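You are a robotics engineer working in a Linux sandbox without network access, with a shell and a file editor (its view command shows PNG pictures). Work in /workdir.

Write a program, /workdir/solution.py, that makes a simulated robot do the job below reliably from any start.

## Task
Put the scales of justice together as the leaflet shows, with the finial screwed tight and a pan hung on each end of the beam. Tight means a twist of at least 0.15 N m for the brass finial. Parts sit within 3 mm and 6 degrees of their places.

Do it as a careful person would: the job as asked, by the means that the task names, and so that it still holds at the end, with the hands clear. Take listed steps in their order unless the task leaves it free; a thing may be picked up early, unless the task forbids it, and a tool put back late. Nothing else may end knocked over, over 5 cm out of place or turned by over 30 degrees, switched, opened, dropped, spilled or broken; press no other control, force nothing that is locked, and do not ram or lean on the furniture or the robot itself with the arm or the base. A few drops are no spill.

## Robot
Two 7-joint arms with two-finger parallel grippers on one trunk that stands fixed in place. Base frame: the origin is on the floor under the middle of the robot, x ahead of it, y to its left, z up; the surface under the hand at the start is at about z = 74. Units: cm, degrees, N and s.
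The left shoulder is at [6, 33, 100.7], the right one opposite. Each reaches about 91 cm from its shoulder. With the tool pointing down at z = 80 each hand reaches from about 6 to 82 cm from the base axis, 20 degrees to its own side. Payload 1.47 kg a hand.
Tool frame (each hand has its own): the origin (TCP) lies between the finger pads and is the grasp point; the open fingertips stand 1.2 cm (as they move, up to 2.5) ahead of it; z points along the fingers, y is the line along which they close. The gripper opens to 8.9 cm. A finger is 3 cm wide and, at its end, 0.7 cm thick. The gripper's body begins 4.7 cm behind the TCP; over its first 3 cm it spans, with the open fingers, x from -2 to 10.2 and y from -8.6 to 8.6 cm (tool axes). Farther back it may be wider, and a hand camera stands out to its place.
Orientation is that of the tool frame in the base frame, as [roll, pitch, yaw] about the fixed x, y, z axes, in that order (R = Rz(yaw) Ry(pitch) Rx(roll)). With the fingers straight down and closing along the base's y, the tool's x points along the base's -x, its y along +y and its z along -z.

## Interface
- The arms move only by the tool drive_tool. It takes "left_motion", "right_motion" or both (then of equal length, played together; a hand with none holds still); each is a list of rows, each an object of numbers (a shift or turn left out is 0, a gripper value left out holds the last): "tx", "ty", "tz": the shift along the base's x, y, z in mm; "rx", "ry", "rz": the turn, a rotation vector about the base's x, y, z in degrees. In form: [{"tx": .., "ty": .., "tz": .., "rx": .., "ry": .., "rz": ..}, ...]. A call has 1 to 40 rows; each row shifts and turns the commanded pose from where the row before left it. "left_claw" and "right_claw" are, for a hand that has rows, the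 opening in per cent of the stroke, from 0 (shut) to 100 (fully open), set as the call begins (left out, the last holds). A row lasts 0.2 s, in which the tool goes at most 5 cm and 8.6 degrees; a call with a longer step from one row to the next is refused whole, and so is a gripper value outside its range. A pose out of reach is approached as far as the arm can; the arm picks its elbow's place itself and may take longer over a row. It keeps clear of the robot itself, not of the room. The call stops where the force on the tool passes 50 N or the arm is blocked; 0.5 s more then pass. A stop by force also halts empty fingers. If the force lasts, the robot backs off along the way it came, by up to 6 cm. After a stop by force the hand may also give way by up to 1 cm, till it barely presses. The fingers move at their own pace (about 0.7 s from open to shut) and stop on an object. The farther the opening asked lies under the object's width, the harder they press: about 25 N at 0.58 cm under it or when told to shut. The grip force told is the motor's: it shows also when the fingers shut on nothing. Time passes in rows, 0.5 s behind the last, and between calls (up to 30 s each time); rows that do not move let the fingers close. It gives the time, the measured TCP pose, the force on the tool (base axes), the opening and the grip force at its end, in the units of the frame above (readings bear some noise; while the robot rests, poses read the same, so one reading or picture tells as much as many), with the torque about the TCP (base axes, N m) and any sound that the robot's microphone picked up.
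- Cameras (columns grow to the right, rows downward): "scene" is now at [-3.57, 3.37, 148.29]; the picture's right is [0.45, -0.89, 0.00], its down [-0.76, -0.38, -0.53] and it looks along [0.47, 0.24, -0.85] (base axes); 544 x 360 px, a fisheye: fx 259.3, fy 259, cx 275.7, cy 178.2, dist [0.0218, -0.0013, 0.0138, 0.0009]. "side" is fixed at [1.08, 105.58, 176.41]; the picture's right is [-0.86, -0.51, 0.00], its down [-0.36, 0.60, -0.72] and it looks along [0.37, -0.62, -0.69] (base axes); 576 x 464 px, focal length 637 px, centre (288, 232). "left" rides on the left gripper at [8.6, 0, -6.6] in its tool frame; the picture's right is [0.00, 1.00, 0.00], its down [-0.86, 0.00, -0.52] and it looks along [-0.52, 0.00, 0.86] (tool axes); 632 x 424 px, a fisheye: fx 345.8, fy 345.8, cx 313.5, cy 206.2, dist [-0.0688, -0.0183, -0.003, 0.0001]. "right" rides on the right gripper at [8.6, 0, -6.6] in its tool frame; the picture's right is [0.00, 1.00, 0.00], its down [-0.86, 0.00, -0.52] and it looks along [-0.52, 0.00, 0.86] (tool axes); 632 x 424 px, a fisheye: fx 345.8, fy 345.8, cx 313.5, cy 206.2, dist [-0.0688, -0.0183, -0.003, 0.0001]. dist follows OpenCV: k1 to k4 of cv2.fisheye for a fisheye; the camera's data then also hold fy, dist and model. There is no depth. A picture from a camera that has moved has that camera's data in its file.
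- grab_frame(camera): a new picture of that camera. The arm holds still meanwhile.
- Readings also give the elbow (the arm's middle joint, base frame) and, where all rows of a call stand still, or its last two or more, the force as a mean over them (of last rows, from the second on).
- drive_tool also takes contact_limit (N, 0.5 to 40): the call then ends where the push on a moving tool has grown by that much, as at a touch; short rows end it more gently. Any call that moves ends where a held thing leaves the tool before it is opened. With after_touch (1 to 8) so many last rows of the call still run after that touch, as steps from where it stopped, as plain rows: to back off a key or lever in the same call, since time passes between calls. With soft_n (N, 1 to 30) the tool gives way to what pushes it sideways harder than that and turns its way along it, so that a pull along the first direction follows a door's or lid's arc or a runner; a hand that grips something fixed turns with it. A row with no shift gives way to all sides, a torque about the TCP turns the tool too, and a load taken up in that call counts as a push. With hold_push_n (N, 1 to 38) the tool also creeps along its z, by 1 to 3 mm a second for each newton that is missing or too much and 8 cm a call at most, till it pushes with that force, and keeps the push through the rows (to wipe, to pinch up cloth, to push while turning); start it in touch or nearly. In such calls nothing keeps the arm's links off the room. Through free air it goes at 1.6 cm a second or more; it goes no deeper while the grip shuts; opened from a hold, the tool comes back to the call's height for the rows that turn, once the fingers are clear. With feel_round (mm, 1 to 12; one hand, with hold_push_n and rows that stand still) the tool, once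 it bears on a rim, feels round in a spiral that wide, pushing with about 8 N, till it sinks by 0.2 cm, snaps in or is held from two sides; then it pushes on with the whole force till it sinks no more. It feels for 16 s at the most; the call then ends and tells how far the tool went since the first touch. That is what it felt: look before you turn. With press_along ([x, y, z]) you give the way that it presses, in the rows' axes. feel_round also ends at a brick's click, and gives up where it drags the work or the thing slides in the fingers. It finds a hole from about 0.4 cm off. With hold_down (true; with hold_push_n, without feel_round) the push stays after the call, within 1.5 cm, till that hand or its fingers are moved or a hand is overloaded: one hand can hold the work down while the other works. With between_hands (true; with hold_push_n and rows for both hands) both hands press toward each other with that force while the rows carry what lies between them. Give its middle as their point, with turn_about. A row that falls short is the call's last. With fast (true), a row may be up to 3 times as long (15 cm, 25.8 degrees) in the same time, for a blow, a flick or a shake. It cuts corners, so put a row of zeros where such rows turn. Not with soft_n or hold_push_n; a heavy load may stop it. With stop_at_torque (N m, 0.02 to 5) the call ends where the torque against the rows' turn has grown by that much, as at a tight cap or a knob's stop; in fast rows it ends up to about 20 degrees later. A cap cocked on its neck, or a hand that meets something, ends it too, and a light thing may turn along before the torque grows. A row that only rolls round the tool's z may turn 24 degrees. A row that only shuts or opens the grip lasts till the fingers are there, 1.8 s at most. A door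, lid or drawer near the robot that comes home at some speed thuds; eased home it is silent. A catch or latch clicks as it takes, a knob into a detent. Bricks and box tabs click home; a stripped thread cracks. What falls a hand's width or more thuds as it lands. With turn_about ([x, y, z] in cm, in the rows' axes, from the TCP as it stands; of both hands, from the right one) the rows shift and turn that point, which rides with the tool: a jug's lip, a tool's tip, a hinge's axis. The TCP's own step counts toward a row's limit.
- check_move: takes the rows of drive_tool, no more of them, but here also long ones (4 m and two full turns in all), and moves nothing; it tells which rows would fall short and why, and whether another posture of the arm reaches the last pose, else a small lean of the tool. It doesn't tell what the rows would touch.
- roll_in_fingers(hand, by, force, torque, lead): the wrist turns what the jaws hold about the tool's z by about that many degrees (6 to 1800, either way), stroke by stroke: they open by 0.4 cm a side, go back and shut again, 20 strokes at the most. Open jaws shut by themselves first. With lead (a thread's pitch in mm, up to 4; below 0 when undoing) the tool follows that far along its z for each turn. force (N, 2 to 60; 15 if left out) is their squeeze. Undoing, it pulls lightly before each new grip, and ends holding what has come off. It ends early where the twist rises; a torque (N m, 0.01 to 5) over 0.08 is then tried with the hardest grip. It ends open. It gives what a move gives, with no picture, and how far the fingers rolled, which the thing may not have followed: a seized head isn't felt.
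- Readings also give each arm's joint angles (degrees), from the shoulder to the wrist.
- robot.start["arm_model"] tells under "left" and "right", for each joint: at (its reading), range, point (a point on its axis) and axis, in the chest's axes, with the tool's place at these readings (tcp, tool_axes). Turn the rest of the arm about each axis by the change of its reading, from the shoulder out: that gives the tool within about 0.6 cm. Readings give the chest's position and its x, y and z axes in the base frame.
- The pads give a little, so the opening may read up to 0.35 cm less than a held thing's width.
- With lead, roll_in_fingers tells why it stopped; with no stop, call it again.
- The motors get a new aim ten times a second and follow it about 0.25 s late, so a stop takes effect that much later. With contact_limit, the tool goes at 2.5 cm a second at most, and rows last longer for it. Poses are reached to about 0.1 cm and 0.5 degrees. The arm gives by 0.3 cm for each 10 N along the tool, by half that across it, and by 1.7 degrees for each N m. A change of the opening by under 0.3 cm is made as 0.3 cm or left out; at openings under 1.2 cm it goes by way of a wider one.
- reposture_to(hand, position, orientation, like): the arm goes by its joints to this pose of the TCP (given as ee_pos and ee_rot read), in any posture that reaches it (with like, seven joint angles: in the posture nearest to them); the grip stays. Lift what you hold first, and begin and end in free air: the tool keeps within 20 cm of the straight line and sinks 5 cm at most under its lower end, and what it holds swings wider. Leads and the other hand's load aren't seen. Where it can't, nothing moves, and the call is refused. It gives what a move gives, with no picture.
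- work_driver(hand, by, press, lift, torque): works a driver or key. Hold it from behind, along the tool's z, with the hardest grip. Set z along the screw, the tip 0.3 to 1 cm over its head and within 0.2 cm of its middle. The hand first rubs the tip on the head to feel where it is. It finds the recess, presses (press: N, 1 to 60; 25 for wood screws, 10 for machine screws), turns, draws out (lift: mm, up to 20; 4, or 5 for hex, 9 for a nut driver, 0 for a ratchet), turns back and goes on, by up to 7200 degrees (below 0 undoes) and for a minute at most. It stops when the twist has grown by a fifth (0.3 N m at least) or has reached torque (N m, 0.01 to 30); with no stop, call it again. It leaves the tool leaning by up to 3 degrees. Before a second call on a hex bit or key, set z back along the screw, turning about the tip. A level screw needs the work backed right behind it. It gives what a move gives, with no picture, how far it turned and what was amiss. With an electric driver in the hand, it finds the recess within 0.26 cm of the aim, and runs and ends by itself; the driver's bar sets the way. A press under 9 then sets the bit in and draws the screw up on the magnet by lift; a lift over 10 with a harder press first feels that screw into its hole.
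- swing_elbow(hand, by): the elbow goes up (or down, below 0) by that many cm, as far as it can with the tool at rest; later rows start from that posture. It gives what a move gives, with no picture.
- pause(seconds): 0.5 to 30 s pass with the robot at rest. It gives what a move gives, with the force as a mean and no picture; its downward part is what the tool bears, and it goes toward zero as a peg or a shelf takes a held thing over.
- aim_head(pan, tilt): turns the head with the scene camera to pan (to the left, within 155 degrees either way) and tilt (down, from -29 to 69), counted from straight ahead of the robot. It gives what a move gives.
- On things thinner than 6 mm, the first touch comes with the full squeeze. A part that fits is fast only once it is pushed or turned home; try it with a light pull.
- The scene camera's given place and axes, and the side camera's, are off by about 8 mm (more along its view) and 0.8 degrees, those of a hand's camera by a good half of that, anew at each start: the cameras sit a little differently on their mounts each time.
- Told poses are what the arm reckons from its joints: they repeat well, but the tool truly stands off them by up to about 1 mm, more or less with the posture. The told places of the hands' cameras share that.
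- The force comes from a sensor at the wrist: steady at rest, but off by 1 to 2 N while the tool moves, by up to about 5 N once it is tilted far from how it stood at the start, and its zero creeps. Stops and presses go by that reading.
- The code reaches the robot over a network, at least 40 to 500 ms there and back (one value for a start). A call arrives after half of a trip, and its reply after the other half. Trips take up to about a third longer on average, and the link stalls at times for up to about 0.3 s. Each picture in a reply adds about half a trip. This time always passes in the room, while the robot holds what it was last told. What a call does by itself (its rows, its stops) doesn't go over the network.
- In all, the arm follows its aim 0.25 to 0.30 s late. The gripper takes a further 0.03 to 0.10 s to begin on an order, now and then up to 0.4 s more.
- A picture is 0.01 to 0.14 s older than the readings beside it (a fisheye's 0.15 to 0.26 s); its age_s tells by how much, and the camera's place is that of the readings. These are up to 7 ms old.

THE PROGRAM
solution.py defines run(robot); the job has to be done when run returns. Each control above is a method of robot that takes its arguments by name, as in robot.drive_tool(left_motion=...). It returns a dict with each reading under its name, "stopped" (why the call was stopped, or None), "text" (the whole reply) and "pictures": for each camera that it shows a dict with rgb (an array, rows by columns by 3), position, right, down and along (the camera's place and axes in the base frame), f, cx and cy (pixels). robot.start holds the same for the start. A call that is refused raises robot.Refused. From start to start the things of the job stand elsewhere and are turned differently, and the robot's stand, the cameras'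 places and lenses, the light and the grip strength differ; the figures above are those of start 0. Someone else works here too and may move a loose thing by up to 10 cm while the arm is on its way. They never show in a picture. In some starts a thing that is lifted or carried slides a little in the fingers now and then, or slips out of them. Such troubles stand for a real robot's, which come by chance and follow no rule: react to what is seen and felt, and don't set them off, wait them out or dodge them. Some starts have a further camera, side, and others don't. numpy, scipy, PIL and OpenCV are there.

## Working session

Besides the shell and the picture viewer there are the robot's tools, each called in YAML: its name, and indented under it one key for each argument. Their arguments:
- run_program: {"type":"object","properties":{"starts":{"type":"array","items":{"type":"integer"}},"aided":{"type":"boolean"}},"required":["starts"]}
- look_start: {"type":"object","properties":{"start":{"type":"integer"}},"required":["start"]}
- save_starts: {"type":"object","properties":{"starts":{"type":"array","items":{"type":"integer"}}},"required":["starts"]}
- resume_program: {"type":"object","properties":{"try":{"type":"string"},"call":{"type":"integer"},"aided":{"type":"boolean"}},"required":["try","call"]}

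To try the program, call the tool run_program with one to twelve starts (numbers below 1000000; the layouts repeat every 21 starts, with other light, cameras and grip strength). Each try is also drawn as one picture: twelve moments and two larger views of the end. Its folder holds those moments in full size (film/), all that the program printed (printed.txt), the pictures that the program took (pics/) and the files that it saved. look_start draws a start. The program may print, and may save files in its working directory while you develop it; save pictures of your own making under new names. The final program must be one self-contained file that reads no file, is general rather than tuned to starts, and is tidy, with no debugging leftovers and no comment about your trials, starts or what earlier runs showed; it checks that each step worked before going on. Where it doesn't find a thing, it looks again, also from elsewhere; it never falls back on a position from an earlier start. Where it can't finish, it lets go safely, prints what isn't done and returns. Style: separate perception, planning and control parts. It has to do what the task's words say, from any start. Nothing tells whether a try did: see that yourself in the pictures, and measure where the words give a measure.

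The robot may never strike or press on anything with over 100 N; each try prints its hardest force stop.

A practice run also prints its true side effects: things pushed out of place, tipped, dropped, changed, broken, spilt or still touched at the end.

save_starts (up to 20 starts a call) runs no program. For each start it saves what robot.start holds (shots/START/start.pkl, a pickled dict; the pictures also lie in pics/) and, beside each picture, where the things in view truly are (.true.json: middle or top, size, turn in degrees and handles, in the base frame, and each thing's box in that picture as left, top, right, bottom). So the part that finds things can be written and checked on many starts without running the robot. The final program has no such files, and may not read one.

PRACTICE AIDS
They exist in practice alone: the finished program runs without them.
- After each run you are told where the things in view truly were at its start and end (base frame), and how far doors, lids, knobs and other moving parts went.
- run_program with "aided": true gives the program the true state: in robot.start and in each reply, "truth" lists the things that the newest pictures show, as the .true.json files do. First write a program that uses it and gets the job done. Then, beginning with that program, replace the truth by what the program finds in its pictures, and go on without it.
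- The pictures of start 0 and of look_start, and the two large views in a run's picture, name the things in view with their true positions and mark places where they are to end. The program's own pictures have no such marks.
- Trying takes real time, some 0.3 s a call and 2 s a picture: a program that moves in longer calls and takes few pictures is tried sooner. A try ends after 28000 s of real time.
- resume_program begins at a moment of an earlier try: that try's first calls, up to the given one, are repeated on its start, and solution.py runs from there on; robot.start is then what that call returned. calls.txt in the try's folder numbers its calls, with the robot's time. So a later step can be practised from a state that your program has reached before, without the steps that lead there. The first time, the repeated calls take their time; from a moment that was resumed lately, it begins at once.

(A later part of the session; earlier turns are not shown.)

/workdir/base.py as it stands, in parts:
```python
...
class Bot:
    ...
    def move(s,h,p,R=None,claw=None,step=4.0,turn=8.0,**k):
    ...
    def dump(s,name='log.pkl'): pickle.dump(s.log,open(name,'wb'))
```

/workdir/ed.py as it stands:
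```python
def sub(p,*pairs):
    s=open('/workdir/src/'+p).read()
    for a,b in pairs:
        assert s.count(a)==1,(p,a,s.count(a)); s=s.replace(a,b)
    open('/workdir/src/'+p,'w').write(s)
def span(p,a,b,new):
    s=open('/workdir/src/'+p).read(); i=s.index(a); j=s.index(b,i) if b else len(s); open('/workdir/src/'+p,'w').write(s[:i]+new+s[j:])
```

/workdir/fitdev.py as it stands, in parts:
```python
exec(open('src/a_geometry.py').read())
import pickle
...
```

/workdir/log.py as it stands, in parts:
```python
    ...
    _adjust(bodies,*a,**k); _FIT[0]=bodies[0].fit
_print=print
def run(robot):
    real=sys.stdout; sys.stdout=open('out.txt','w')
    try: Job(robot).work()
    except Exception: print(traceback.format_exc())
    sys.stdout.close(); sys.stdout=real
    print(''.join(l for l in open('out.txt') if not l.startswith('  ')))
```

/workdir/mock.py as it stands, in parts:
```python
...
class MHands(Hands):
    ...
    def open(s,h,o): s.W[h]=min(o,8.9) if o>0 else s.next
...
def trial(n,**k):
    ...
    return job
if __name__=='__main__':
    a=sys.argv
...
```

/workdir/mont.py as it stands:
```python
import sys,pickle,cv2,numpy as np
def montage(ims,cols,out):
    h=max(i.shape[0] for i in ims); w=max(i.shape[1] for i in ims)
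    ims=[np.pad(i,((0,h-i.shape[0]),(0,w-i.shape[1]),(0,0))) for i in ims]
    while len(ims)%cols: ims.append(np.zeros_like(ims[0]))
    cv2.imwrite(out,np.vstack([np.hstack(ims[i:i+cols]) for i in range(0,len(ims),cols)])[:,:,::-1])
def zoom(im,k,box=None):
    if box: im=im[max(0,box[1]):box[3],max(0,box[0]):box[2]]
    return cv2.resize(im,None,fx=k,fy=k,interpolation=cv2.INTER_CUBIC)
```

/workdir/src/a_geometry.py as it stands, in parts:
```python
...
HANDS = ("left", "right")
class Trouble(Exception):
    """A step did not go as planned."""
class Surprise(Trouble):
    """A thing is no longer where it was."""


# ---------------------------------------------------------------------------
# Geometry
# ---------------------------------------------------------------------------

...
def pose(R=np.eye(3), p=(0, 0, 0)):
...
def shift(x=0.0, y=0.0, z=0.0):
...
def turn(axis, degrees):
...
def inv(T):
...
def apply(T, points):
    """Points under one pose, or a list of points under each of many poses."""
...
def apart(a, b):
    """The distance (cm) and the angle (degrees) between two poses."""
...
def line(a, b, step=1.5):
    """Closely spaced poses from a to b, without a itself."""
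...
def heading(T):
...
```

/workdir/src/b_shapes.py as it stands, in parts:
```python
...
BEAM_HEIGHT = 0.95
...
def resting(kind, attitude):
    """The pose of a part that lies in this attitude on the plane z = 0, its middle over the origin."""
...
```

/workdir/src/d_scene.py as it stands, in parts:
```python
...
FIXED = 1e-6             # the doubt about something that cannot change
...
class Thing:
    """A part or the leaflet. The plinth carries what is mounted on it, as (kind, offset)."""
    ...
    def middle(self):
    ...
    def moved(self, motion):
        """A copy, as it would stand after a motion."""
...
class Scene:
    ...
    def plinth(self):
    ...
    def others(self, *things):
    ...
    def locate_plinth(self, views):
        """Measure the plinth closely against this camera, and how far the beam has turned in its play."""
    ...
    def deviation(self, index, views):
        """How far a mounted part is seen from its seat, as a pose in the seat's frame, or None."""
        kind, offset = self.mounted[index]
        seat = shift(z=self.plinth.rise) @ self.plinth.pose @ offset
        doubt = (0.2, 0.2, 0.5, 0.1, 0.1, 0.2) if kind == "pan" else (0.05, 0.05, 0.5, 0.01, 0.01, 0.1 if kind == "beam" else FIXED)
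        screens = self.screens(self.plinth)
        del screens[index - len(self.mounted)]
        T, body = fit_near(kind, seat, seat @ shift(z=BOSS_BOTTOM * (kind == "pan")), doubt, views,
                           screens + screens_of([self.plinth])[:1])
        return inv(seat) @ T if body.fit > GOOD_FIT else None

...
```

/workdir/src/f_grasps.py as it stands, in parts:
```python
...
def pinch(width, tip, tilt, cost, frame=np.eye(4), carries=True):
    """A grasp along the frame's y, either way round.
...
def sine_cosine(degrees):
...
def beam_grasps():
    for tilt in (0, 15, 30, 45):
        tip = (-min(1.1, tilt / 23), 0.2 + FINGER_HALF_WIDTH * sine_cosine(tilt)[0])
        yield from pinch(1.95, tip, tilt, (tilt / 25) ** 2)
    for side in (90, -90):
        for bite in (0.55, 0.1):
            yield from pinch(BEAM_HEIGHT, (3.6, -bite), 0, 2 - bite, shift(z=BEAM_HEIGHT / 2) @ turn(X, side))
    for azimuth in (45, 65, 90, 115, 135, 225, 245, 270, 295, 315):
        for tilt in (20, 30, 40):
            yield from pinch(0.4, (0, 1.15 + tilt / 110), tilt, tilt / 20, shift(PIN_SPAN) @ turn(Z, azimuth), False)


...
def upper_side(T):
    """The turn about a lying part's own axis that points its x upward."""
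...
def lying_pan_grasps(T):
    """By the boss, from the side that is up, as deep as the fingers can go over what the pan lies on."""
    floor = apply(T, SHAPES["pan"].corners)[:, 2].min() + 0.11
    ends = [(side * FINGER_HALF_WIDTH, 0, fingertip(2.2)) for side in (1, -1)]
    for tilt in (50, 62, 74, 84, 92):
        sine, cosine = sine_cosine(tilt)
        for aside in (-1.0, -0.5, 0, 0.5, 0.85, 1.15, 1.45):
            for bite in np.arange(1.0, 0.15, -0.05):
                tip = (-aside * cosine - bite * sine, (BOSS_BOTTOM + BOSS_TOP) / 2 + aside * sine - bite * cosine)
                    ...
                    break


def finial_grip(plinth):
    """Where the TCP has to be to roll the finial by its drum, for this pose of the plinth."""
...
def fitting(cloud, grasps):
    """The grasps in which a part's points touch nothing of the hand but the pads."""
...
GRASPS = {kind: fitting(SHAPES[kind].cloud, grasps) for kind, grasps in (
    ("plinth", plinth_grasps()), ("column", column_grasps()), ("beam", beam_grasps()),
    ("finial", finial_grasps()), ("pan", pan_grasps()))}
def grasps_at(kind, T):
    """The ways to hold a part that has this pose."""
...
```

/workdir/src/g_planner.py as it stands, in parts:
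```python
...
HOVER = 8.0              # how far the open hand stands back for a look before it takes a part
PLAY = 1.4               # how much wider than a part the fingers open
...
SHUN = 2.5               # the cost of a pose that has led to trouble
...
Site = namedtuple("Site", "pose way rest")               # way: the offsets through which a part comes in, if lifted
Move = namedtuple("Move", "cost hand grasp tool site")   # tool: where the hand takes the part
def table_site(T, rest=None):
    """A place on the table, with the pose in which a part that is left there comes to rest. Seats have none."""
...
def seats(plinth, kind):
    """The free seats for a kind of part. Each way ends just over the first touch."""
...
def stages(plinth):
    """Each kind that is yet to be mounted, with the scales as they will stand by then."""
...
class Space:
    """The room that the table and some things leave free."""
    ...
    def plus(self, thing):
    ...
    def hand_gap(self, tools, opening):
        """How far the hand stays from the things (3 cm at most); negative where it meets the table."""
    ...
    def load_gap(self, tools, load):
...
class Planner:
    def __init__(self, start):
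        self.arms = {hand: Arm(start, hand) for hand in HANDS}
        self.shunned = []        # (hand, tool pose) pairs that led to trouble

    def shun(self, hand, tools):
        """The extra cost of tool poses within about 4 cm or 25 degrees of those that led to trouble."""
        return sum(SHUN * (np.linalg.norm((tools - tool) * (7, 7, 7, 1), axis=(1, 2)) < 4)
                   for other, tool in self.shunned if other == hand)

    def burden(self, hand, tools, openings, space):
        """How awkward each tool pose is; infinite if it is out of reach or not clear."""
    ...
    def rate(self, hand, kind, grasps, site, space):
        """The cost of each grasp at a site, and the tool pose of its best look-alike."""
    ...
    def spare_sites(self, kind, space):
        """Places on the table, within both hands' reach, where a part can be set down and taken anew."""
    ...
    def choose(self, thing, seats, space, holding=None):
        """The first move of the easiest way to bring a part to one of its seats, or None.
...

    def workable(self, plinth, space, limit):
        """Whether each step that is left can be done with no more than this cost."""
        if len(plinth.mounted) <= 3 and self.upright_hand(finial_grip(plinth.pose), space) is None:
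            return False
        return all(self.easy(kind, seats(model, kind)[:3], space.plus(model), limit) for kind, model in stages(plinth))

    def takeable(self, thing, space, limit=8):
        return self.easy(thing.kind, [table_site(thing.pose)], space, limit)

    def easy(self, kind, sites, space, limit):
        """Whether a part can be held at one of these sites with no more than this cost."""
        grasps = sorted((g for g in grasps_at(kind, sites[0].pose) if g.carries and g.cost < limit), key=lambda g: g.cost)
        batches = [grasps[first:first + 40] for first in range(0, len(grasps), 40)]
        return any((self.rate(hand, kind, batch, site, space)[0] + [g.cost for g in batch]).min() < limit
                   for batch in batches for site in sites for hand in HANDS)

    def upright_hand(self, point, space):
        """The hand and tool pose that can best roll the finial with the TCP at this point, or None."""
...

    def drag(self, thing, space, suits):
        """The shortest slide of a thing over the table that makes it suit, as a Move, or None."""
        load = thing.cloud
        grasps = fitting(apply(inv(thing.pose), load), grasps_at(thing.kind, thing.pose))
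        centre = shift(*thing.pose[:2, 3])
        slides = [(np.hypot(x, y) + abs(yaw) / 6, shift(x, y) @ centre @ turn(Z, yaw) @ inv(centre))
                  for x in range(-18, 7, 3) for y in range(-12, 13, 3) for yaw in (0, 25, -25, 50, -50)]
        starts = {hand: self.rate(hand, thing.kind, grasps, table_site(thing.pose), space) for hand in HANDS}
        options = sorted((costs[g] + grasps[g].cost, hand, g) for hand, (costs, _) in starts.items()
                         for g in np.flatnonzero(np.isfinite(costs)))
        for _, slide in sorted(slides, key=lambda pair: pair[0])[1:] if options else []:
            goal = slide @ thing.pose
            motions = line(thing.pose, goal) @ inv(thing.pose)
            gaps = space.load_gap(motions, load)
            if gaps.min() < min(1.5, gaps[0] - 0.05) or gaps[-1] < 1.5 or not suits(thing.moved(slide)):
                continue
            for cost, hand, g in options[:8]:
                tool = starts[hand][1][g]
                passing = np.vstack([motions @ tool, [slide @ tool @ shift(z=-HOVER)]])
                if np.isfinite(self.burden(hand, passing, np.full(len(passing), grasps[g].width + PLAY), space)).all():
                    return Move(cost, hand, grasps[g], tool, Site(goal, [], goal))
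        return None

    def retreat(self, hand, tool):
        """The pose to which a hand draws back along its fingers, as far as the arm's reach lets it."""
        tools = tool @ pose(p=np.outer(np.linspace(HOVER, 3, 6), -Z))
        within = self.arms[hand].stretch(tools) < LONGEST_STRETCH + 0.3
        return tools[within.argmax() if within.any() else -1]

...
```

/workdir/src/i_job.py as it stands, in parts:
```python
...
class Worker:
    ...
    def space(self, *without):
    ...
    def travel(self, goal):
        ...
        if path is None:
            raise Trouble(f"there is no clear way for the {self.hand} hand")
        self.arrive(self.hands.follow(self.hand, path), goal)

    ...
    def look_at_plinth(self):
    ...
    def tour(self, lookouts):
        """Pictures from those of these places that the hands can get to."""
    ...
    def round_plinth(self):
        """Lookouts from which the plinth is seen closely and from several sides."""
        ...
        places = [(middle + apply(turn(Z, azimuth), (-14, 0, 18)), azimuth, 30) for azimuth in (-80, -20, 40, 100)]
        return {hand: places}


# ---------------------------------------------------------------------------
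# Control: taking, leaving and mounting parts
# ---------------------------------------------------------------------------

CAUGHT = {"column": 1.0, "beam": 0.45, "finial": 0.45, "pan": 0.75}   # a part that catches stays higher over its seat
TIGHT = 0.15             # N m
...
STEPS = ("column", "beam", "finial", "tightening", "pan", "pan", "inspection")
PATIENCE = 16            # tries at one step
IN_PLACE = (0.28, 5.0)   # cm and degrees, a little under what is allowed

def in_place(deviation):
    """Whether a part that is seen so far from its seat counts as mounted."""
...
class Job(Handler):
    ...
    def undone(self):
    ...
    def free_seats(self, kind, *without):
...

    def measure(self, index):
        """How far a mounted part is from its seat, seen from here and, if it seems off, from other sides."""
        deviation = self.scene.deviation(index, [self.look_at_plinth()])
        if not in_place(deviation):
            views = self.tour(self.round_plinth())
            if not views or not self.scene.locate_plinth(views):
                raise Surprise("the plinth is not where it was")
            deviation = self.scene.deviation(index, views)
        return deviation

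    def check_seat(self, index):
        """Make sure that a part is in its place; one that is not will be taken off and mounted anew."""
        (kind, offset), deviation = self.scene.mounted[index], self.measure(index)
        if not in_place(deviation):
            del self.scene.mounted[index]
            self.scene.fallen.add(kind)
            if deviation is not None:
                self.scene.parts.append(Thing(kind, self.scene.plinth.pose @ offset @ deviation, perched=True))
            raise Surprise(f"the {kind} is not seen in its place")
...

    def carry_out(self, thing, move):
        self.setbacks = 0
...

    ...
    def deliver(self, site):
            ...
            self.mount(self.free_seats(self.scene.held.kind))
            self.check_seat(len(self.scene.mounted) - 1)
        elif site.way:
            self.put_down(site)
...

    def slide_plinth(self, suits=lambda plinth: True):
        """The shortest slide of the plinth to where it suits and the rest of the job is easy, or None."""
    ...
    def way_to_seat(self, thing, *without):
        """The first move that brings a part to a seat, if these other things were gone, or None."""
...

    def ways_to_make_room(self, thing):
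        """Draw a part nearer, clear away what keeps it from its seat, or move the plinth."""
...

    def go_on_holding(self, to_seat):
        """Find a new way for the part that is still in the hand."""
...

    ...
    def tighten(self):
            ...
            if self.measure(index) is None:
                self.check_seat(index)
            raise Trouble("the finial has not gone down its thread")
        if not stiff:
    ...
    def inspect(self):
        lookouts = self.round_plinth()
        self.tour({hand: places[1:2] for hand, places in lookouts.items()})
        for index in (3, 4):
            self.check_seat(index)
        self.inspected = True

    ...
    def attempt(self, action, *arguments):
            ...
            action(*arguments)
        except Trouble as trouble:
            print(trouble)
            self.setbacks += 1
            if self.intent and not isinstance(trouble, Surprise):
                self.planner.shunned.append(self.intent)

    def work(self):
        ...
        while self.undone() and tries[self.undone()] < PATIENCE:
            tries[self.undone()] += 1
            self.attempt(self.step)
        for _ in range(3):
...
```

```bash
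cd /workdir && cat > t.py <<'EOF'
from ed import *
span('i_job.py','    def measure','    def carry_out','''    def measure(self, index):
        """How far a mounted part is from its seat, seen from here and, if it seems off, from other sides."""
        deviation = self.scene.deviation(index, [self.look_at_plinth()])
        return deviation if in_place(deviation) else self.scene.deviation(index, self.look_round_plinth())

    def check_seat(self, index, deviation):
        """Make sure that a part is in its place; one that is not will be taken off and mounted anew."""
        kind, offset = self.scene.mounted[index]
        if not in_place(deviation):
            del self.scene.mounted[index]
            self.scene.fallen.add(kind)
            if deviation is not None:
                self.scene.parts.append(Thing(kind, self.scene.plinth.pose @ offset @ deviation, perched=True))
            raise Surprise(f"the {kind} is not seen in its place")
        distance, angle = apart(deviation, np.eye(4))
        print(f"the {kind} sits {10 * distance:.1f} mm and {angle:.1f} degrees from its place")

''')
sub('i_job.py',('''            self.check_seat(len(self.scene.mounted) - 1)
''','''            index = len(self.scene.mounted) - 1
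            self.check_seat(index, self.measure(index))
'''),
('''                self.check_seat(index)
            raise Trouble("the finial has''','''                self.check_seat(index, None)
            raise Trouble("the finial has'''),
('''        lookouts = self.round_plinth()
        self.tour({hand: places[1:2] for hand, places in lookouts.items()})
        for index in (3, 4):
            self.check_seat(index)
''','''        views = self.look_round_plinth()
        for index in (3, 4):
            self.check_seat(index, self.scene.deviation(index, views))
'''),
('''        return {hand: places}
''','''        return {hand: places}

    def look_round_plinth(self):
        views = self.tour(self.round_plinth())
        if not views or not self.scene.locate_plinth(views):
            raise Surprise("the plinth is not where it was")
        return views
'''),
('IN_PLACE = (0.28, 5.0)   # cm and degrees, a little under what is allowed','IN_PLACE = (0.3, 4.5)    # cm and degrees; the angle leaves room for an error in measuring it'))
sub('d_scene.py',('''        doubt = (0.2, 0.2, 0.5, 0.1, 0.1, 0.2) if kind == "pan" else (0.05, 0.05, 0.5, 0.01, 0.01, 0.1 if kind == "beam" else FIXED)
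''','''        tilt, spin = {"pan": (0.04, 0.2), "beam": (0.01, 0.1)}.get(kind, (0.01, FIXED))
        doubt = (0.05, 0.05, 0.5, tilt, tilt, spin)
'''))
EOF
python t.py; python t2.py | grep -v "^\[" | sed 's/np.float64//g; s/array//g' | cut -c1-250; (python mock.py "range(0,21,2)" "seed=1,drops=3,moves=2" > /tmp/m1.txt 2>&1 &) ; timeout 560 python mock.py "range(1,21,2)" "seed=1,drops=3,moves=2" > /tmp/m2.txt 2>&1; cat /tmp/m1.txt /tmp/m2.txt | cut -c1-700
```

```text
021_start23 [('column', [0.0, 0.0, 8.5], 46.0, 0), ('beam', [0.0, 0.0, 15.2], 0.0, 0), ('pan', [8.43, 0.17, 11.8], 0.0, 0), ('pan', [-8.46, 0.06, 11.8], 0.0, 0), ('finial', [0.0, 0.0, 16.9], 71.0, 0)]
     (([ 0.09, -0.01, -0.07]), ([ 0.06, -0.03, -0.07]), ([ 0.04, -0.05, -0.07]), (-4.0), (0.5))
     (([-0.01, -0.08,  0.1 ]), ([ 0.01, -0.08,  0.1 ]), ([ 0.02, -0.08,  0.1 ]), (0.0), (0.2))
021_start32 [('column', [-0.09, -0.04, 8.5], -75.0, 0), ('beam', [-0.09, -0.04, 15.2], 0.0, 0), ('pan', [8.43, -0.19, 11.8], -2.0, 0), ('pan', [-8.49, 0.06, 11.8], -1.0, 0), ('finial', [0.0, -0.0, 16.9], -68.0, 0)]
     (([ 0.05, -0.15,  0.06]), ([ 0.03, -0.15,  0.06]), ([ 0.03, -0.14,  0.06]), (-2.9), (0.2))
     (([-0.03, -0.14,  0.13]), ([-0.01, -0.07,  0.13]), ([ 0.  , -0.01,  0.13]), (-0.1), (1.0))
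022_start26 [('column', [0.0, 0.0, 8.5], -85.0, 0), ('beam', [0.0, 0.0, 15.2], -1.0, 0), ('pan', [8.46, -0.03, 11.8], -2.0, 0), ('pan', [-8.45, 0.13, 11.8], 0.0, 0), ('finial', [0.0, 0.0, 16.9], 49.0, 0)]
     (([-0.06, -0.1 ,  0.15]), ([-0.05, -0.08,  0.15]), ([-0.04, -0.06,  0.15]), (-1.8), (0.3))
     (([ 0.02, -0.02, -0.05]), ([ 0.03, -0.02, -0.05]), ([ 0.03, -0.02, -0.05]), (0.4), (0.0))
022_start27 [('column', [-0.09, -0.03, 8.5], -23.0, 0), ('beam', [-0.09, -0.03, 15.2], -1.0, 0), ('pan', [-8.58, 0.18, 11.8], 5.0, 0), ('pan', [8.48, -0.21, 11.8], -3.0, 0), ('finial', [0.0, 0.0, 16.9], -26.0, 0)]
     (([-0.02, -0.35,  0.29]), ([-0.03, -0.25,  0.29]), ([-0.04, -0.18,  0.29]), (-4.2), (1.3))
     False
022_start28 [('column', [0.09, -0.11, 8.5], 62.0, 0), ('beam', [-0.0, 0.0, 15.2], 0.0, 0), ('pan', [8.51, -0.09, 11.8], 1.0, 0), ('pan', [-8.42, -0.01, 11.8], -2.0, 0), ('finial', [-0.0, 0.0, 16.9], 40.0, 0)]
     (([-0.06, -0.18,  0.2 ]), ([-0.05, -0.14,  0.2 ]), ([-0.04, -0.1 ,  0.2 ]), (-0.3), (0.6))
     (([ 0.08,  0.02, -0.1 ]), ([ 0.08,  0.02, -0.1 ]), ([ 0.08,  0.01, -0.1 ]), (-1.7), (0.1))
022_start34 [('column', [-0.0, 0.0, 8.5], -78.0, 0), ('beam', [-0.0, 0.0, 15.2], 0.0, 0), ('pan', [-8.51, 0.03, 11.8], 1.0, 0), ('pan', [8.51, -0.03, 11.8], 0.0, 0), ('finial', [-0.0, 0.0, 16.9], -62.0, 0)]
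     (([ 0.03,  0.06, -0.14]), ([ 0.03,  0.05, -0.14]), ([ 0.02,  0.05, -0.14]), (1.5), (0.1))
     (([ 0.2 ,  0.15, -0.11]), ([ 0.09,  0.07, -0.11]), ([ 0.01,  0.  , -0.11]), (-4.2), (1.9))
022_start36 [('column', [-0.03, 0.09, 8.5], -67.0, 0), ('beam', [0.0, 0.0, 15.2], 0.0, 0), ('pan', [8.48, -0.04, 11.8], -1.0, 0), ('pan', [-8.44, -0.05, 11.8], -7.0, 0), ('finial', [0.0, 0.0, 16.9], 68.0, 0)]
     (([-0.01, -0.14,  0.05]), ([-0.01, -0.13,  0.05]), ([-0.02, -0.13,  0.05]), (-2.3), (0.1))
     (([-0.07, -0.05,  0.12]), ([-0.03, -0.02,  0.12]), ([ 0.  , -0.01,  0.12]), (-3.2), (0.6))
0 {'seed': 1, 'drops': 3, 'moves': 2} 38s picks 7 | MOVED beam [42.1  8.9 75.2] | the beam has moved | FALLS finial [48.6 28.5 75.9] lean 0 | the finial has left the fingers | The scales are put together.
2 {'seed': 1, 'drops': 3, 'moves': 2} 56s picks 10 | MOVED column [74.5 37.  79.5] | the column has moved | FALLS column [78.9 46.6 79.5] lean 0 | the column has left the fingers | MOVED column [85.2 53.  79.5] | the column has moved | FALLS pan [66.6  6.3 76.3] lean 107 | the pan has left the fingers | FALLS pan [67.9  8.4 76.3] lean 107 | the pan has left the fingers | the pan is out of reach x12 | Not done: pan, inspection
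4 {'seed': 1, 'drops': 3, 'moves': 2} 48s picks 9 | MOVED beam [53.5 -1.8 75.2] | the beam has moved | FALLS finial [ 47.6 -10.4  75.9] lean 0 | the finial has left the fingers | MOVED pan [79.2 34.9 78.3] | the pan has moved | The scales are put together.
6 {'seed': 1, 'drops': 3, 'moves': 2} 53s picks 11 | FALLS finial [77.5  7.  75.2] lean 90 | the finial has left the fingers | MOVED column [42.  32.4 79.5] | the column has moved | MOVED column [44.5 23.8 79.5] | the column has moved | FALLS finial [ 43.2 -11.7  75.2] lean 90 | the finial has left the fingers | FALLS finial [ 46.8 -12.2  75.9] lean 0 | the finial has left the fingers | The scales are put together.
8 {'seed': 1, 'drops': 3, 'moves': 2} 41s picks 8 | MOVED beam [62.2 -6.  75.2] | the beam has moved | MOVED beam [70.  -1.4 75.2] | the beam has moved | The scales are put together.
10 {'seed': 1, 'drops': 3, 'moves': 2} 47s picks 9 | MOVED finial [70.5 22.4 75.2] | the finial has moved | MOVED finial [77.5 28.1 75.2] | the finial has moved | FALLS pan [65.2 23.6 78.3] lean 0 | the pan has left the fingers | The scales are put together.
12 {'seed': 1, 'drops': 3, 'moves': 2} 28s picks 9 | MOVED column [65.   5.9 79.5] | the column has moved | FALLS column [72.8  3.6 79.5] lean 0 | the column has left the fingers | MOVED beam [77.9  7.9 75.2] | the beam has moved | FALLS pan [81.5 32.1 76.3] lean 107 | the pan has left the fingers | the pan is out of reach x14 | Not done: pan, inspection
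14 {'seed': 1, 'drops': 3, 'moves': 2} 62s picks 13 | FALLS column [76.4 30.5 75.8] lean 92 | the column has left the fingers | FALLS column [58.5 -4.6 79.5] lean 0 | the column has left the fingers | FALLS beam [ 53.5 -23.2  74.7] lean 121 | the beam has left the fingers | MOVED beam [58.3 -7.  75.2] | the beam has moved | MOVED beam [ 50.2 -11.1  75.2] | the beam has moved | The scales are put together.
16 {'seed': 1, 'drops': 3, 'moves': 2} 96s picks 12 | MOVED column [75.  28.5 79.5] | the column has moved | FALLS pan [ 48.8 -26.1  76.3] lean 107 | the pan has left the fingers | MOVED pan [ 54.4 -33.1  76.3] | there is no clear way for the left hand | FALLS pan [41.9 35.6 76.3] lean 107 | the pan has left the fingers | The scales are put together.
18 {'seed': 1, 'drops': 3, 'moves': 2} 57s picks 10 | MOVED beam [ 67.5 -16.6  75.2] | the beam has moved | MOVED beam [ 67.5 -25.6  75.2] | the beam has moved | FALLS pan [ 62.7 -22.6  76.3] lean 107 | the pan has left the fingers | The scales are put together.
1 {'seed': 1, 'drops': 3, 'moves': 2} 41s picks 8 | MOVED finial [77.9 60.7 75.2] | the finial has moved | FALLS finial [53.9 -6.6 75.9] lean 0 | the finial has left the fingers | The scales are put together.
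3 {'seed': 1, 'drops': 3, 'moves': 2} 71s picks 13 | FALLS column [56.8 28.4 79.5] lean 0 | the column has left the fingers | MOVED column [56.1 19.4 79.5] | the column has moved | FALLS finial [60.9 -6.3 75.2] lean 90 | the finial has left the fingers | MOVED finial [69.6 -4.  75.2] | the finial has moved | FALLS pan [63.  18.1 76.3] lean 107 | the pan has left the fingers | The scales are put together.
5 {'seed': 1, 'drops': 3, 'moves': 2} 56s picks 11 | FALLS column [62.1 13.7 75.8] lean 92 | the column has left the fingers | FALLS pan [69.7 34.  76.3] lean 107 | the pan has left the fingers | The scales are put together.
7 {'seed': 1, 'drops': 3, 'moves': 2} 88s picks 14 | MOVED finial [59.4 39.9 75.2] | the finial has moved | FALLS finial [60.8 27.4 75.9] lean 0 | the finial has left the fingers | MOVED finial [63.3 18.7 75.9] | the finial has moved | FALLS pan [66.1 28.  76.3] lean 107 | the pan has left the fingers | FALLS pan [ 58.6 -11.8  76.3] lean 107 | the pan has left the fingers | The scales are put together.
9 {'seed': 1, 'drops': 3, 'moves': 2} 104s picks 11 | FALLS finial [61.8 23.1 75.2] lean 90 | the finial has left the fingers | FALLS finial [ 30.5 -23.4  75.9] lean 0 | the finial has left the fingers | FALLS pan [ 58.8 -16.4  76.3] lean 107 | the pan has left the fingers | MOVED pan [57.5 30.1 78.3] | the pan has moved | The scales are put together.
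11 {'seed': 1, 'drops': 3, 'moves': 2} 15s picks 3 | MOVED column [47.1 36.9 79.5] | the column has moved | FALLS beam [ 66.6 -21.   74.7] lean 121 | the beam has left the fingers | the beam is out of reach x14 | Not done: beam, finial, tightening, pan, pan, inspection
13 {'seed': 1, 'drops': 3, 'moves': 2} 64s picks 13 | MOVED column [55.1 21.  79.5] | the column has moved | MOVED column [51.3 12.9 79.5] | the column has moved | FALLS finial [48.2  8.4 75.2] lean 90 | the finial has left the fingers | FALLS finial [49.8  2.4 75.2] lean 90 | the finial has left the fingers | FALLS finial [38.8  5.4 75.9] lean 0 | the finial has left the fingers | The scales are put together.
15 {'seed': 1, 'drops': 3, 'moves': 2} 49s picks 9 | MOVED finial [55.2 -2.4 75.2] | the finial has moved | FALLS finial [ 44.9 -16.3  75.2] lean 90 | the finial has left the fingers | MOVED finial [ 36.  -15.2  75.2] | the finial has moved | The scales are put together.
17 {'seed': 1, 'drops': 3, 'moves': 2} 32s picks 7 | FALLS column [54.9 35.  79.5] lean 180 | the column has left the fingers | MOVED column [54.9  2.9 75.8] | the column has moved | FALLS beam [63.9 17.1 74.7] lean 121 | the beam has left the fingers | MOVED beam [71.6 21.7 74.7] | the beam has moved | the beam is out of reach x13 | Not done: beam, finial, tightening, pan, pan, inspection
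```

```bash
cd /workdir && cat /tmp/m1.txt /tmp/m2.txt | tail -n 3 | cut -c1-500; cat > t2.py <<'EOF'
import sys; sys.argv=sys.argv[:2]
src=open('mock.py').read().replace("if __name__=='__main__':","if 0:"); exec(src)
PATIENCE=5
for n in eval(sys.argv[1]):
    job=trial(n,seed=1,drops=3,moves=2); P=job.planner; sc=job.scene
    pickle.dump(([(p.kind,p.pose) for p in sc.parts+[sc.leaflet]],sc.mounted),open(f'/tmp/st{n}.pkl','wb'))
    kind=job.undone()[0]; th=[p for p in sc.parts if p.kind==kind][0]
    print([(p.kind,p.middle.round(1),round(heading(p.pose)),p.pose[:3,2].round(2)) for p in sc.parts])
    print('takeable',P.takeable(th,job.space(th)),'bare',P.takeable(th,job.space(*sc.parts)),'seats',len(job.free_seats(kind,th)))
    print('aside',P.choose(th,[],job.space(th)) is not None, 'spare',len(P.spare_sites(kind,job.space(th))))
EOF
(python t2.py "[2,11]" > /tmp/a.txt 2>&1 &); python t2.py "[12,17]"; sleep 20; cat /tmp/a.txt
```

```text
13 {'seed': 1, 'drops': 3, 'moves': 2} 64s picks 13 | MOVED column [55.1 21.  79.5] | the column has moved | MOVED column [51.3 12.9 79.5] | the column has moved | FALLS finial [48.2  8.4 75.2] lean 90 | the finial has left the fingers | FALLS finial [49.8  2.4 75.2] lean 90 | the finial has left the fingers | FALLS finial [38.8  5.4 75.9] lean 0 | the finial has left the fingers | The scales are put together.
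15 {'seed': 1, 'drops': 3, 'moves': 2} 49s picks 9 | MOVED finial [55.2 -2.4 75.2] | the finial has moved | FALLS finial [ 44.9 -16.3  75.2] lean 90 | the finial has left the fingers | MOVED finial [ 36.  -15.2  75.2] | the finial has moved | The scales are put together.
17 {'seed': 1, 'drops': 3, 'moves': 2} 32s picks 7 | FALLS column [54.9 35.  79.5] lean 180 | the column has left the fingers | MOVED column [54.9  2.9 75.8] | the column has moved | FALLS beam [63.9 17.1 74.7] lean 121 | the beam has left the fingers | MOVED beam [71.6 21.7 74.7] | the beam has moved | the beam is out of reach x13 | Not done: beam, finial, tightening, pan, pan, inspection
12 {'seed': 1, 'drops': 3, 'moves': 2} 33s picks 9 | MOVED column [65.   5.9 79.5] | the column has moved | FALLS column [72.8  3.6 79.5] lean 0 | the column has left the fingers | MOVED beam [77.9  7.9 75.2] | the beam has moved | FALLS pan [81.5 32.1 76.3] lean 107 | the pan has left the fingers | the pan is out of reach x3 | Not done: pan, inspection
[('plinth', array([67.3, 26.1, 82.2]), 8, array([0., 0., 1.])), ('pan', array([81.5, 32.1, 76.3]), 143, array([ 0.35,  0.89, -0.29]))]
takeable False bare False seats 3
aside False spare 12
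17 {'seed': 1, 'drops': 3, 'moves': 2} 13s picks 3 | FALLS column [54.9 35.  79.5] lean 180 | the column has left the fingers | MOVED column [54.9  2.9 75.8] | the column has moved | Not done: column, beam, finial, tightening, pan, pan, inspection
[('plinth', array([65.3, 30.8, 82.2]), 110, array([0., 0., 1.])), ('beam', array([ 53.3, -13.8,  75.2]), 14, array([0., 0., 1.])), ('pan', array([64.6, 46.3, 78.3]), 94, array([0., 0., 1.])), ('pan', array([68.8,  8.6, 78.3]), -1, array([0., 0., 1.])), ('finial', array([55.5, 46.1, 75.2]), -151, array([-0.87, -0.48,  0.  ])), ('column', array([54.9,  2.9, 75.8]), 150, array([ 0.87, -0.5 , -0.03]))]
takeable True bare True seats 1
aside True spare 26
2 {'seed': 1, 'drops': 3, 'moves': 2} 11s picks 3 | MOVED column [74.5 37.  79.5] | the column has moved | FALLS column [78.9 46.6 79.5] lean 0 | the column has left the fingers | MOVED column [85.2 53.  79.5] | the column has moved | Not done: column, beam, finial, tightening, pan, pan, inspection
[('plinth', array([47.4, -6.8, 82.2]), 146, array([0., 0., 1.])), ('beam', array([69.8, -5.7, 75.2]), 145, array([0., 0., 1.])), ('pan', array([76.9, 32.2, 78.3]), -74, array([0., 0., 1.])), ('pan', array([76.3, 19.1, 78.3]), -119, array([0., 0., 1.])), ('finial', array([48.8, 16.7, 75.2]), -136, array([-0.72, -0.69,  0.  ])), ('column', array([85.2, 53. , 79.5]), -154, array([0., 0., 1.]))]
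takeable True bare True seats 1
aside True spare 26
11 {'seed': 1, 'drops': 3, 'moves': 2} 14s picks 3 | MOVED column [47.1 36.9 79.5] | the column has moved | FALLS beam [ 66.6 -21.   74.7] lean 121 | the beam has left the fingers | the beam is out of reach x3 | Not done: beam, finial, tightening, pan, pan, inspection
[('plinth', array([64.3, 18.4, 82.2]), 158, array([0., 0., 1.])), ('pan', array([73.5, 30.8, 78.3]), 97, array([0., 0., 1.])), ('pan', array([79.2,  4.1, 78.3]), -95, array([0., 0., 1.])), ('finial', array([73.1, 42.7, 75.2]), 90, array([0., 1., 0.])), ('beam', array([ 66.6, -21. ,  74.7]), 71, array([ 0.81, -0.28, -0.52]))]
takeable False bare False seats 1
aside False spare 36
```

```bash
cd /workdir && cat > t.py <<'EOF'
from ed import *
sub('f_grasps.py',('''    for azimuth in (45, 65, 90, 115, 135, 225''','''    for side in (90, -90, 121, -121):
        for tilt, bite in ((0, 0.75), (20, 0.3), (-20, 0.3)):
            yield from pinch(1.15, (3.6, -bite), tilt, 2 - bite, shift(z=BEAM_HEIGHT / 2) @ turn(X, side), False)
    for azimuth in (45, 65, 90, 115, 135, 225'''),
('''as deep as the fingers can go over what the pan lies on."""
''','''as deep as the fingers can go; across the dish for dragging."""
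    for azimuth in (0, 18, -18, 32, -32):
        for tilt in (65, 85, 105, 125, 145):
            yield from pinch(6.75, (0, 0.8) - 0.7 * sine_cosine(tilt), tilt, 1, upper_side(T) @ turn(Z, azimuth), False)
'''))
EOF
python t.py; cat > t3.py <<'EOF'
from dev import *
T=shift(55,10,74)@resting('pan',turn(Y,106.6)@turn(Z,30))
g=[x for x in grasps_at('pan',T) if not x.carries]; print(len(g),sum(Space([],74).hand_gap(np.array([T@x.tool for x in g]),8.15)>0))
for a in (90,121):
  T=shift(55,10,74)@resting('beam',turn(X,a))
  g=[x for x in GRASPS['beam'] if x.width==1.15]; print(len(g),sum(Space([],74).hand_gap(np.array([T@x.tool,T@turn(Z,180)@x.tool]),2.55).max()>0 for x in g))
EOF
python t3.py;  (python mock.py "[2,11,19]" "seed=1,drops=3,moves=2" > /tmp/m1.txt 2>&1 &) ; timeout 560 python mock.py "[12,17,20]" "seed=1,drops=3,moves=2" > /tmp/m2.txt 2>&1; sleep 15; cat /tmp/m1.txt /tmp/m2.txt | cut -c1-700
```

```text
50 40
24 12
24 12
2 {'seed': 1, 'drops': 3, 'moves': 2} 65s picks 13 | MOVED column [74.5 37.  79.5] | the column has moved | FALLS column [78.9 46.6 79.5] lean 0 | the column has left the fingers | MOVED column [85.2 53.  79.5] | the column has moved | FALLS pan [66.6  6.3 76.3] lean 107 | the pan has left the fingers | FALLS pan [67.9  8.4 76.3] lean 107 | the pan has left the fingers | The scales are put together.
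11 {'seed': 1, 'drops': 3, 'moves': 2} 65s picks 14 | MOVED column [47.1 36.9 79.5] | the column has moved | FALLS beam [ 66.6 -21.   74.7] lean 121 | the beam has left the fingers | HAND HITS -1.00 creep/straight | FALLS beam [48.1 -9.5 75. ] lean 90 | the beam has left the fingers | MOVED beam [58.6 -2.6 75.2] | the beam has moved | FALLS pan [80.6  2.5 78.3] lean 0 | the pan has left the fingers | The scales are put together.
12 {'seed': 1, 'drops': 3, 'moves': 2} 30s picks 9 | MOVED column [65.   5.9 79.5] | the column has moved | FALLS column [72.8  3.6 79.5] lean 0 | the column has left the fingers | MOVED beam [77.9  7.9 75.2] | the beam has moved | FALLS pan [81.5 32.1 76.3] lean 107 | the pan has left the fingers | the pan is out of reach x14 | Not done: pan, inspection
17 {'seed': 1, 'drops': 3, 'moves': 2} 60s picks 14 | FALLS column [54.9 35.  79.5] lean 180 | the column has left the fingers | MOVED column [54.9  2.9 75.8] | the column has moved | FALLS beam [63.9 17.1 74.7] lean 121 | the beam has left the fingers | MOVED beam [71.6 21.7 74.7] | the beam has moved | FALLS finial [55.4 15.9 75.9] lean 0 | the finial has left the fingers | The scales are put together.
20 {'seed': 1, 'drops': 3, 'moves': 2} 59s picks 12 | FALLS column [58.5 41.1 79.5] lean 0 | the column has left the fingers | MOVED finial [55.  41.9 75.2] | the finial has moved | FALLS finial [60.2 42.2 75.9] lean 0 | the finial has left the fingers | MOVED finial [69.  40.7 75.9] | the finial has moved | FALLS finial [67.9 39.9 75.2] lean 90 | the finial has left the fingers | The scales are put together.
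```

```bash
cd /workdir && cat > t.py <<'EOF'
from ed import *
span('g_planner.py','    def workable','    def upright_hand','''    def workable(self, plinth, space, limit):
        """Whether each step that is left can be done with no more than this cost."""
        if len(plinth.mounted) <= 3 and self.upright_hand(finial_grip(plinth.pose), space) is None:
            return False
        return all(self.easy(kind, seats(model, kind)[:3], space.plus(model), limit) for kind, model in stages(plinth))

    def takeable(self, thing, space, limit=8):
        return self.easy(thing.kind, [table_site(thing.pose)], space, limit)

    def easy(self, kind, sites, space, limit):
        """Whether a part can be held at one of these sites with no more than this cost."""
        grasps = sorted((g for g in grasps_at(kind, sites[0].pose) if g.carries and g.cost < limit), key=lambda g: g.cost)
        batches = [grasps[first:first + 40] for first in range(0, len(grasps), 40)]
        return any((self.rate(hand, kind, batch, site, space)[0] + [g.cost for g in batch]).min() < limit
                   for batch in batches for site in sites for hand in HANDS)

''')
span('g_planner.py','    def drag','    def retreat','''    def drag(self, thing, space, suits):
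        """The shortest slide of a thing over the table that makes it suit, as a Move, or None."""
        grasps = fitting(apply(inv(thing.pose), thing.cloud), grasps_at(thing.kind, thing.pose))
        moves = []
        for hand in HANDS if grasps else []:
            costs, tools = self.rate(hand, thing.kind, grasps, table_site(thing.pose), space)
            moves += [Move(cost + g.cost, hand, g, tool, None) for cost, g, tool in zip(costs, grasps, tools) if cost < np.inf]
        moves = sorted(moves, key=lambda move: move.cost)[:8]
        centre = shift(*thing.pose[:2, 3])
        slides = [(np.hypot(x, y) + abs(yaw) / 6, shift(x, y) @ centre @ turn(Z, yaw) @ inv(centre))
                  for x in range(-21, 7, 3) for y in range(-15, 16, 3) for yaw in (0, 25, -25, 50, -50)]
        for _, slide in sorted(slides, key=lambda pair: pair[0])[1:] if moves else []:
            site = Site(slide @ thing.pose, [], slide @ thing.pose)
            clear = next((move for move in moves if self.slides_freely(thing, move._replace(site=site), space)), None)
            if clear and suits(thing.moved(slide)):
                return clear._replace(site=site)
        return None

    def slides_freely(self, thing, move, space):
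        """Whether a drag keeps both the thing and the hand clear."""
        motions = np.vstack([[thing.pose], line(thing.pose, move.site.pose)]) @ inv(thing.pose)
        gaps = space.load_gap(motions, thing.cloud)
        if gaps.min() < min(1.5, gaps[0] - 0.15) or gaps[-1] < 1.5:
            return False
        tools = np.vstack([motions @ move.tool, [motions[-1] @ move.tool @ shift(z=-HOVER)]])
        return np.isfinite(self.burden(move.hand, tools, np.full(len(tools), move.grasp.width + PLAY), space)).all()

''')
span('i_job.py','    def ways_to_make_room','    def go_on_holding','''    def draw_near(self, thing, space):
        return self.planner.drag(thing, space, lambda moved: self.planner.takeable(moved, space, 2.5))

    def ways_to_make_room(self, thing):
        """Draw a part nearer, clear away what keeps it from its seat, or move the plinth."""
        plinth, planner = self.scene.plinth, self.planner
        takeable = planner.takeable(thing, self.space(thing))
        if not takeable:
            yield thing, self.draw_near(thing, self.space(thing))
        centre = (plinth if takeable else thing).middle
        loose = sorted(self.scene.others(thing, plinth), key=lambda other: np.linalg.norm(other.middle - centre))
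        for count, other in enumerate(loose, 1):
            gone = loose[:count]
            if self.way_to_seat(thing, *gone) or not takeable and self.draw_near(thing, self.space(thing, *gone)):
                for other in reversed(gone):
                    yield other, planner.choose(other, [], self.space(other))
                break
        rest = self.space(thing, plinth)
        if takeable:
            yield plinth, self.slide_plinth()
        elif planner.takeable(thing, rest, 4):
            yield plinth, self.slide_plinth(lambda moved: planner.takeable(thing, rest.plus(moved), 4))
        elif drag := self.draw_near(thing, rest):
            yield plinth, self.slide_plinth(lambda moved: planner.slides_freely(thing, drag, rest.plus(moved)))

''')
sub('i_job.py',('''        for count, other in enumerate(loose, 1):
            gone = loose[:count]
''','''        for gone in (loose[:count + 1] for count in range(len(loose))):
'''))
EOF
python t.py; (python mock.py "[2,11,19]" "seed=1,drops=3,moves=2" > /tmp/m1.txt 2>&1 &) ; timeout 560 python mock.py "[12]" "seed=1,drops=3,moves=2,verbose=True" > /tmp/m2.txt 2>&1; cat /tmp/m1.txt /tmp/m2.txt | cut -c1-700
```

```text
2 {'seed': 1, 'drops': 3, 'moves': 2} 70s picks 13 | MOVED column [74.5 37.  79.5] | the column has moved | FALLS column [78.9 46.6 79.5] lean 0 | the column has left the fingers | MOVED column [85.2 53.  79.5] | the column has moved | FALLS pan [66.6  6.3 76.3] lean 107 | the pan has left the fingers | FALLS pan [67.9  8.4 76.3] lean 107 | the pan has left the fingers | The scales are put together.
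11 {'seed': 1, 'drops': 3, 'moves': 2} 70s picks 14 | MOVED column [47.1 36.9 79.5] | the column has moved | FALLS beam [ 66.6 -21.   74.7] lean 121 | the beam has left the fingers | HAND HITS -1.00 creep/straight | FALLS beam [48.1 -9.5 75. ] lean 90 | the beam has left the fingers | MOVED beam [58.6 -2.6 75.2] | the beam has moved | FALLS pan [80.6  2.5 78.3] lean 0 | the pan has left the fingers | The scales are put together.
  MOVED column [65.   5.9 79.5]
  pick column left cost 4.1 tilt 0 w 3.2 [56.6  9.2 85.5] -> seat [67.3 26.1 77. ] lean 0
the column has moved
  pick column left cost 4.1 tilt 0 w 3.2 [65.   5.9 85.5] -> seat [67.3 26.1 77. ] lean 0
  FALLS column [72.8  3.6 79.5] lean 0
the column has left the fingers
  pick column left cost 4.7 tilt 12 w 3.2 [72.7  3.7 85.4] -> seat [67.3 26.1 77. ] lean 0
  MOVED beam [77.9  7.9 75.2]
  pick beam left cost 4.8 tilt 0 w 1.9 [70.1 12.4 76.7] -> seat [67.3 26.1 88. ] lean 0
the beam has moved
  pick beam left cost 5.9 tilt 15 w 1.9 [77.9  7.9 77. ] -> seat [67.3 26.1 88. ] lean 0
  pick finial left cost 10.2 tilt 60 w 2.5 [47.4 19.2 76.8] -> table [42. 12. 74.] lean 0
  pick finial left cost 4.0 tilt 0 w 2.5 [42.  12.  76.9] -> seat [67.3 26.1 89.5] lean 0
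  pick pan left cost 5.1 tilt 0 w 2.2 [70.5 51.1 84.2] -> seat [58.9 24.9 81.4] lean 0
  pick pan left cost 6.8 tilt 12 w 2.2 [61.7 -8.  84.4] -> seat [75.7 27.3 81.4] lean 0
  FALLS pan [81.5 32.1 76.3] lean 107
the pan has left the fingers
  pick plinth left cost 6.0 tilt 0 w 2.5 [67.3 26.1 91.7] -> table [58.3 26.1 74. ] lean 0
  pick pan left cost 1.6 tilt 41 w 6.8 [79.8 28.4 78.2] -> table [77.  28.3 77.5] lean 107
there is no clear way for the left hand
  pick pan left cost 1.8 tilt 41 w 6.8 [79.8 28.4 78.2] -> table [77.  28.3 77.5] lean 107
there is no clear way for the left hand
  pick pan left cost 2.5 tilt 28 w 6.8 [80.1 29.5 78.4] -> table [77.  28.3 77.5] lean 107
  pick pan left cost 12.0 tilt 15 w 2.2 [76.5 36.4 76.9] -> table [62.  0. 74.] lean 0
  FALLS pan [77.3 28.4 76.3] lean 107
the pan has left the fingers
  pick pan left cost 11.0 tilt 45 w 2.2 [73.7 31.3 77. ] -> table [50.  0. 74.] lean 0
there is no clear way for the left hand
  pick pan left cost 11.6 tilt 33 w 2.2 [74.1 31.  77.1] -> table [62.  0. 74.] lean 0
there is no clear way for the left hand
  pick pan left cost 13.5 tilt 45 w 2.2 [73.7 31.3 77. ] -> table [50.  0. 74.] lean 0
there is no clear way for the left hand
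  pick pan left cost 14.1 tilt 33 w 2.2 [74.1 31.  77.1] -> table [62.  0. 74.] lean 0
there is no clear way for the left hand
  pick pan left cost 16.0 tilt 45 w 2.2 [73.7 31.3 77. ] -> table [50.  0. 74.] lean 0
there is no clear way for the left hand
  pick pan left cost 16.6 tilt 33 w 2.2 [74.1 31.  77.1] -> table [62.  0. 74.] lean 0
there is no clear way for the left hand
  pick pan left cost 18.5 tilt 45 w 2.2 [73.7 31.3 77. ] -> table [50.  0. 74.] lean 0
there is no clear way for the left hand
  pick pan left cost 19.1 tilt 33 w 2.2 [74.1 31.  77.1] -> table [62.  0. 74.] lean 0
there is no clear way for the left hand
Not done: pan, inspection
12 {'seed': 1, 'drops': 3, 'moves': 2, 'verbose': True} 149s picks 22 | MOVED column [65.   5.9 79.5] | the column has moved | FALLS column [72.8  3.6 79.5] lean 0 | the column has left the fingers | MOVED beam [77.9  7.9 75.2] | the beam has moved | FALLS pan [81.5 32.1 76.3] lean 107 | the pan has left the fingers | there is no clear way for the left hand x2 | FALLS pan [77.3 28.4 76.3] lean 107 | the pan has left the fingers | there is no clear way for the left hand x8 | Not done: pan, inspection
```

```bash
cd /workdir && cat > t.py <<'EOF'
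from ed import *
sub('a_geometry.py',('''    """A thing is no longer where it was."""
''','''    """A thing is no longer where it was."""


class Blocked(Trouble):
    """No way leads to a pose."""
'''))
sub('g_planner.py',('''# (hand, tool pose) pairs that led to trouble''','''# (hand, tool pose, cost) for what has led to trouble in the present step'''),
('''        return sum(SHUN * (np.linalg.norm((tools - tool) * (7, 7, 7, 1), axis=(1, 2)) < 4)
                   for other, tool in self.shunned if other == hand)''','''        return sum(np.where(np.linalg.norm((tools - tool) * (7, 7, 7, 1), axis=(1, 2)) < 4, cost, 0)
                   for other, tool, cost in self.shunned if other == hand)'''))
sub('i_job.py',('raise Trouble(f"there is no clear way','raise Blocked(f"there is no clear way'),
('''        except Trouble as trouble:
            print(trouble)''','''        except (Trouble, ValueError, cv2.error) as trouble:
            print(trouble)'''),
('self.planner.shunned.append(self.intent)','self.planner.shunned.append((*self.intent, np.inf if isinstance(trouble, Blocked) else SHUN))'),
('''            tries[self.undone()] += 1
''','''            if not tries[self.undone()]:
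                self.planner.shunned.clear()
            tries[self.undone()] += 1
'''),
('PATIENCE = 16 ','PATIENCE = 24 '))
s=open('log.py').read()
s=s.replace("_print=print\n","""_print=print
_attempt=Job.attempt
def _att(self,action,*a):
    def act(*a):
        try: action(*a)
        except (ValueError,cv2.error): print('BUG',traceback.format_exc()); raise
    _attempt(self,act,*a)
Job.attempt=_att
""")
open('log.py','w').write(s)
EOF
python t.py; ./build.sh log.py; (python mock.py "[12]" "seed=1,drops=3,moves=2" > /tmp/m1.txt 2>&1; python mock.py "range(21)" "seed=2,drops=4,moves=1" >> /tmp/m1.txt 2>&1 ) > /dev/null 2>&1 &
sleep 1; echo ok
```

```text
ok
```

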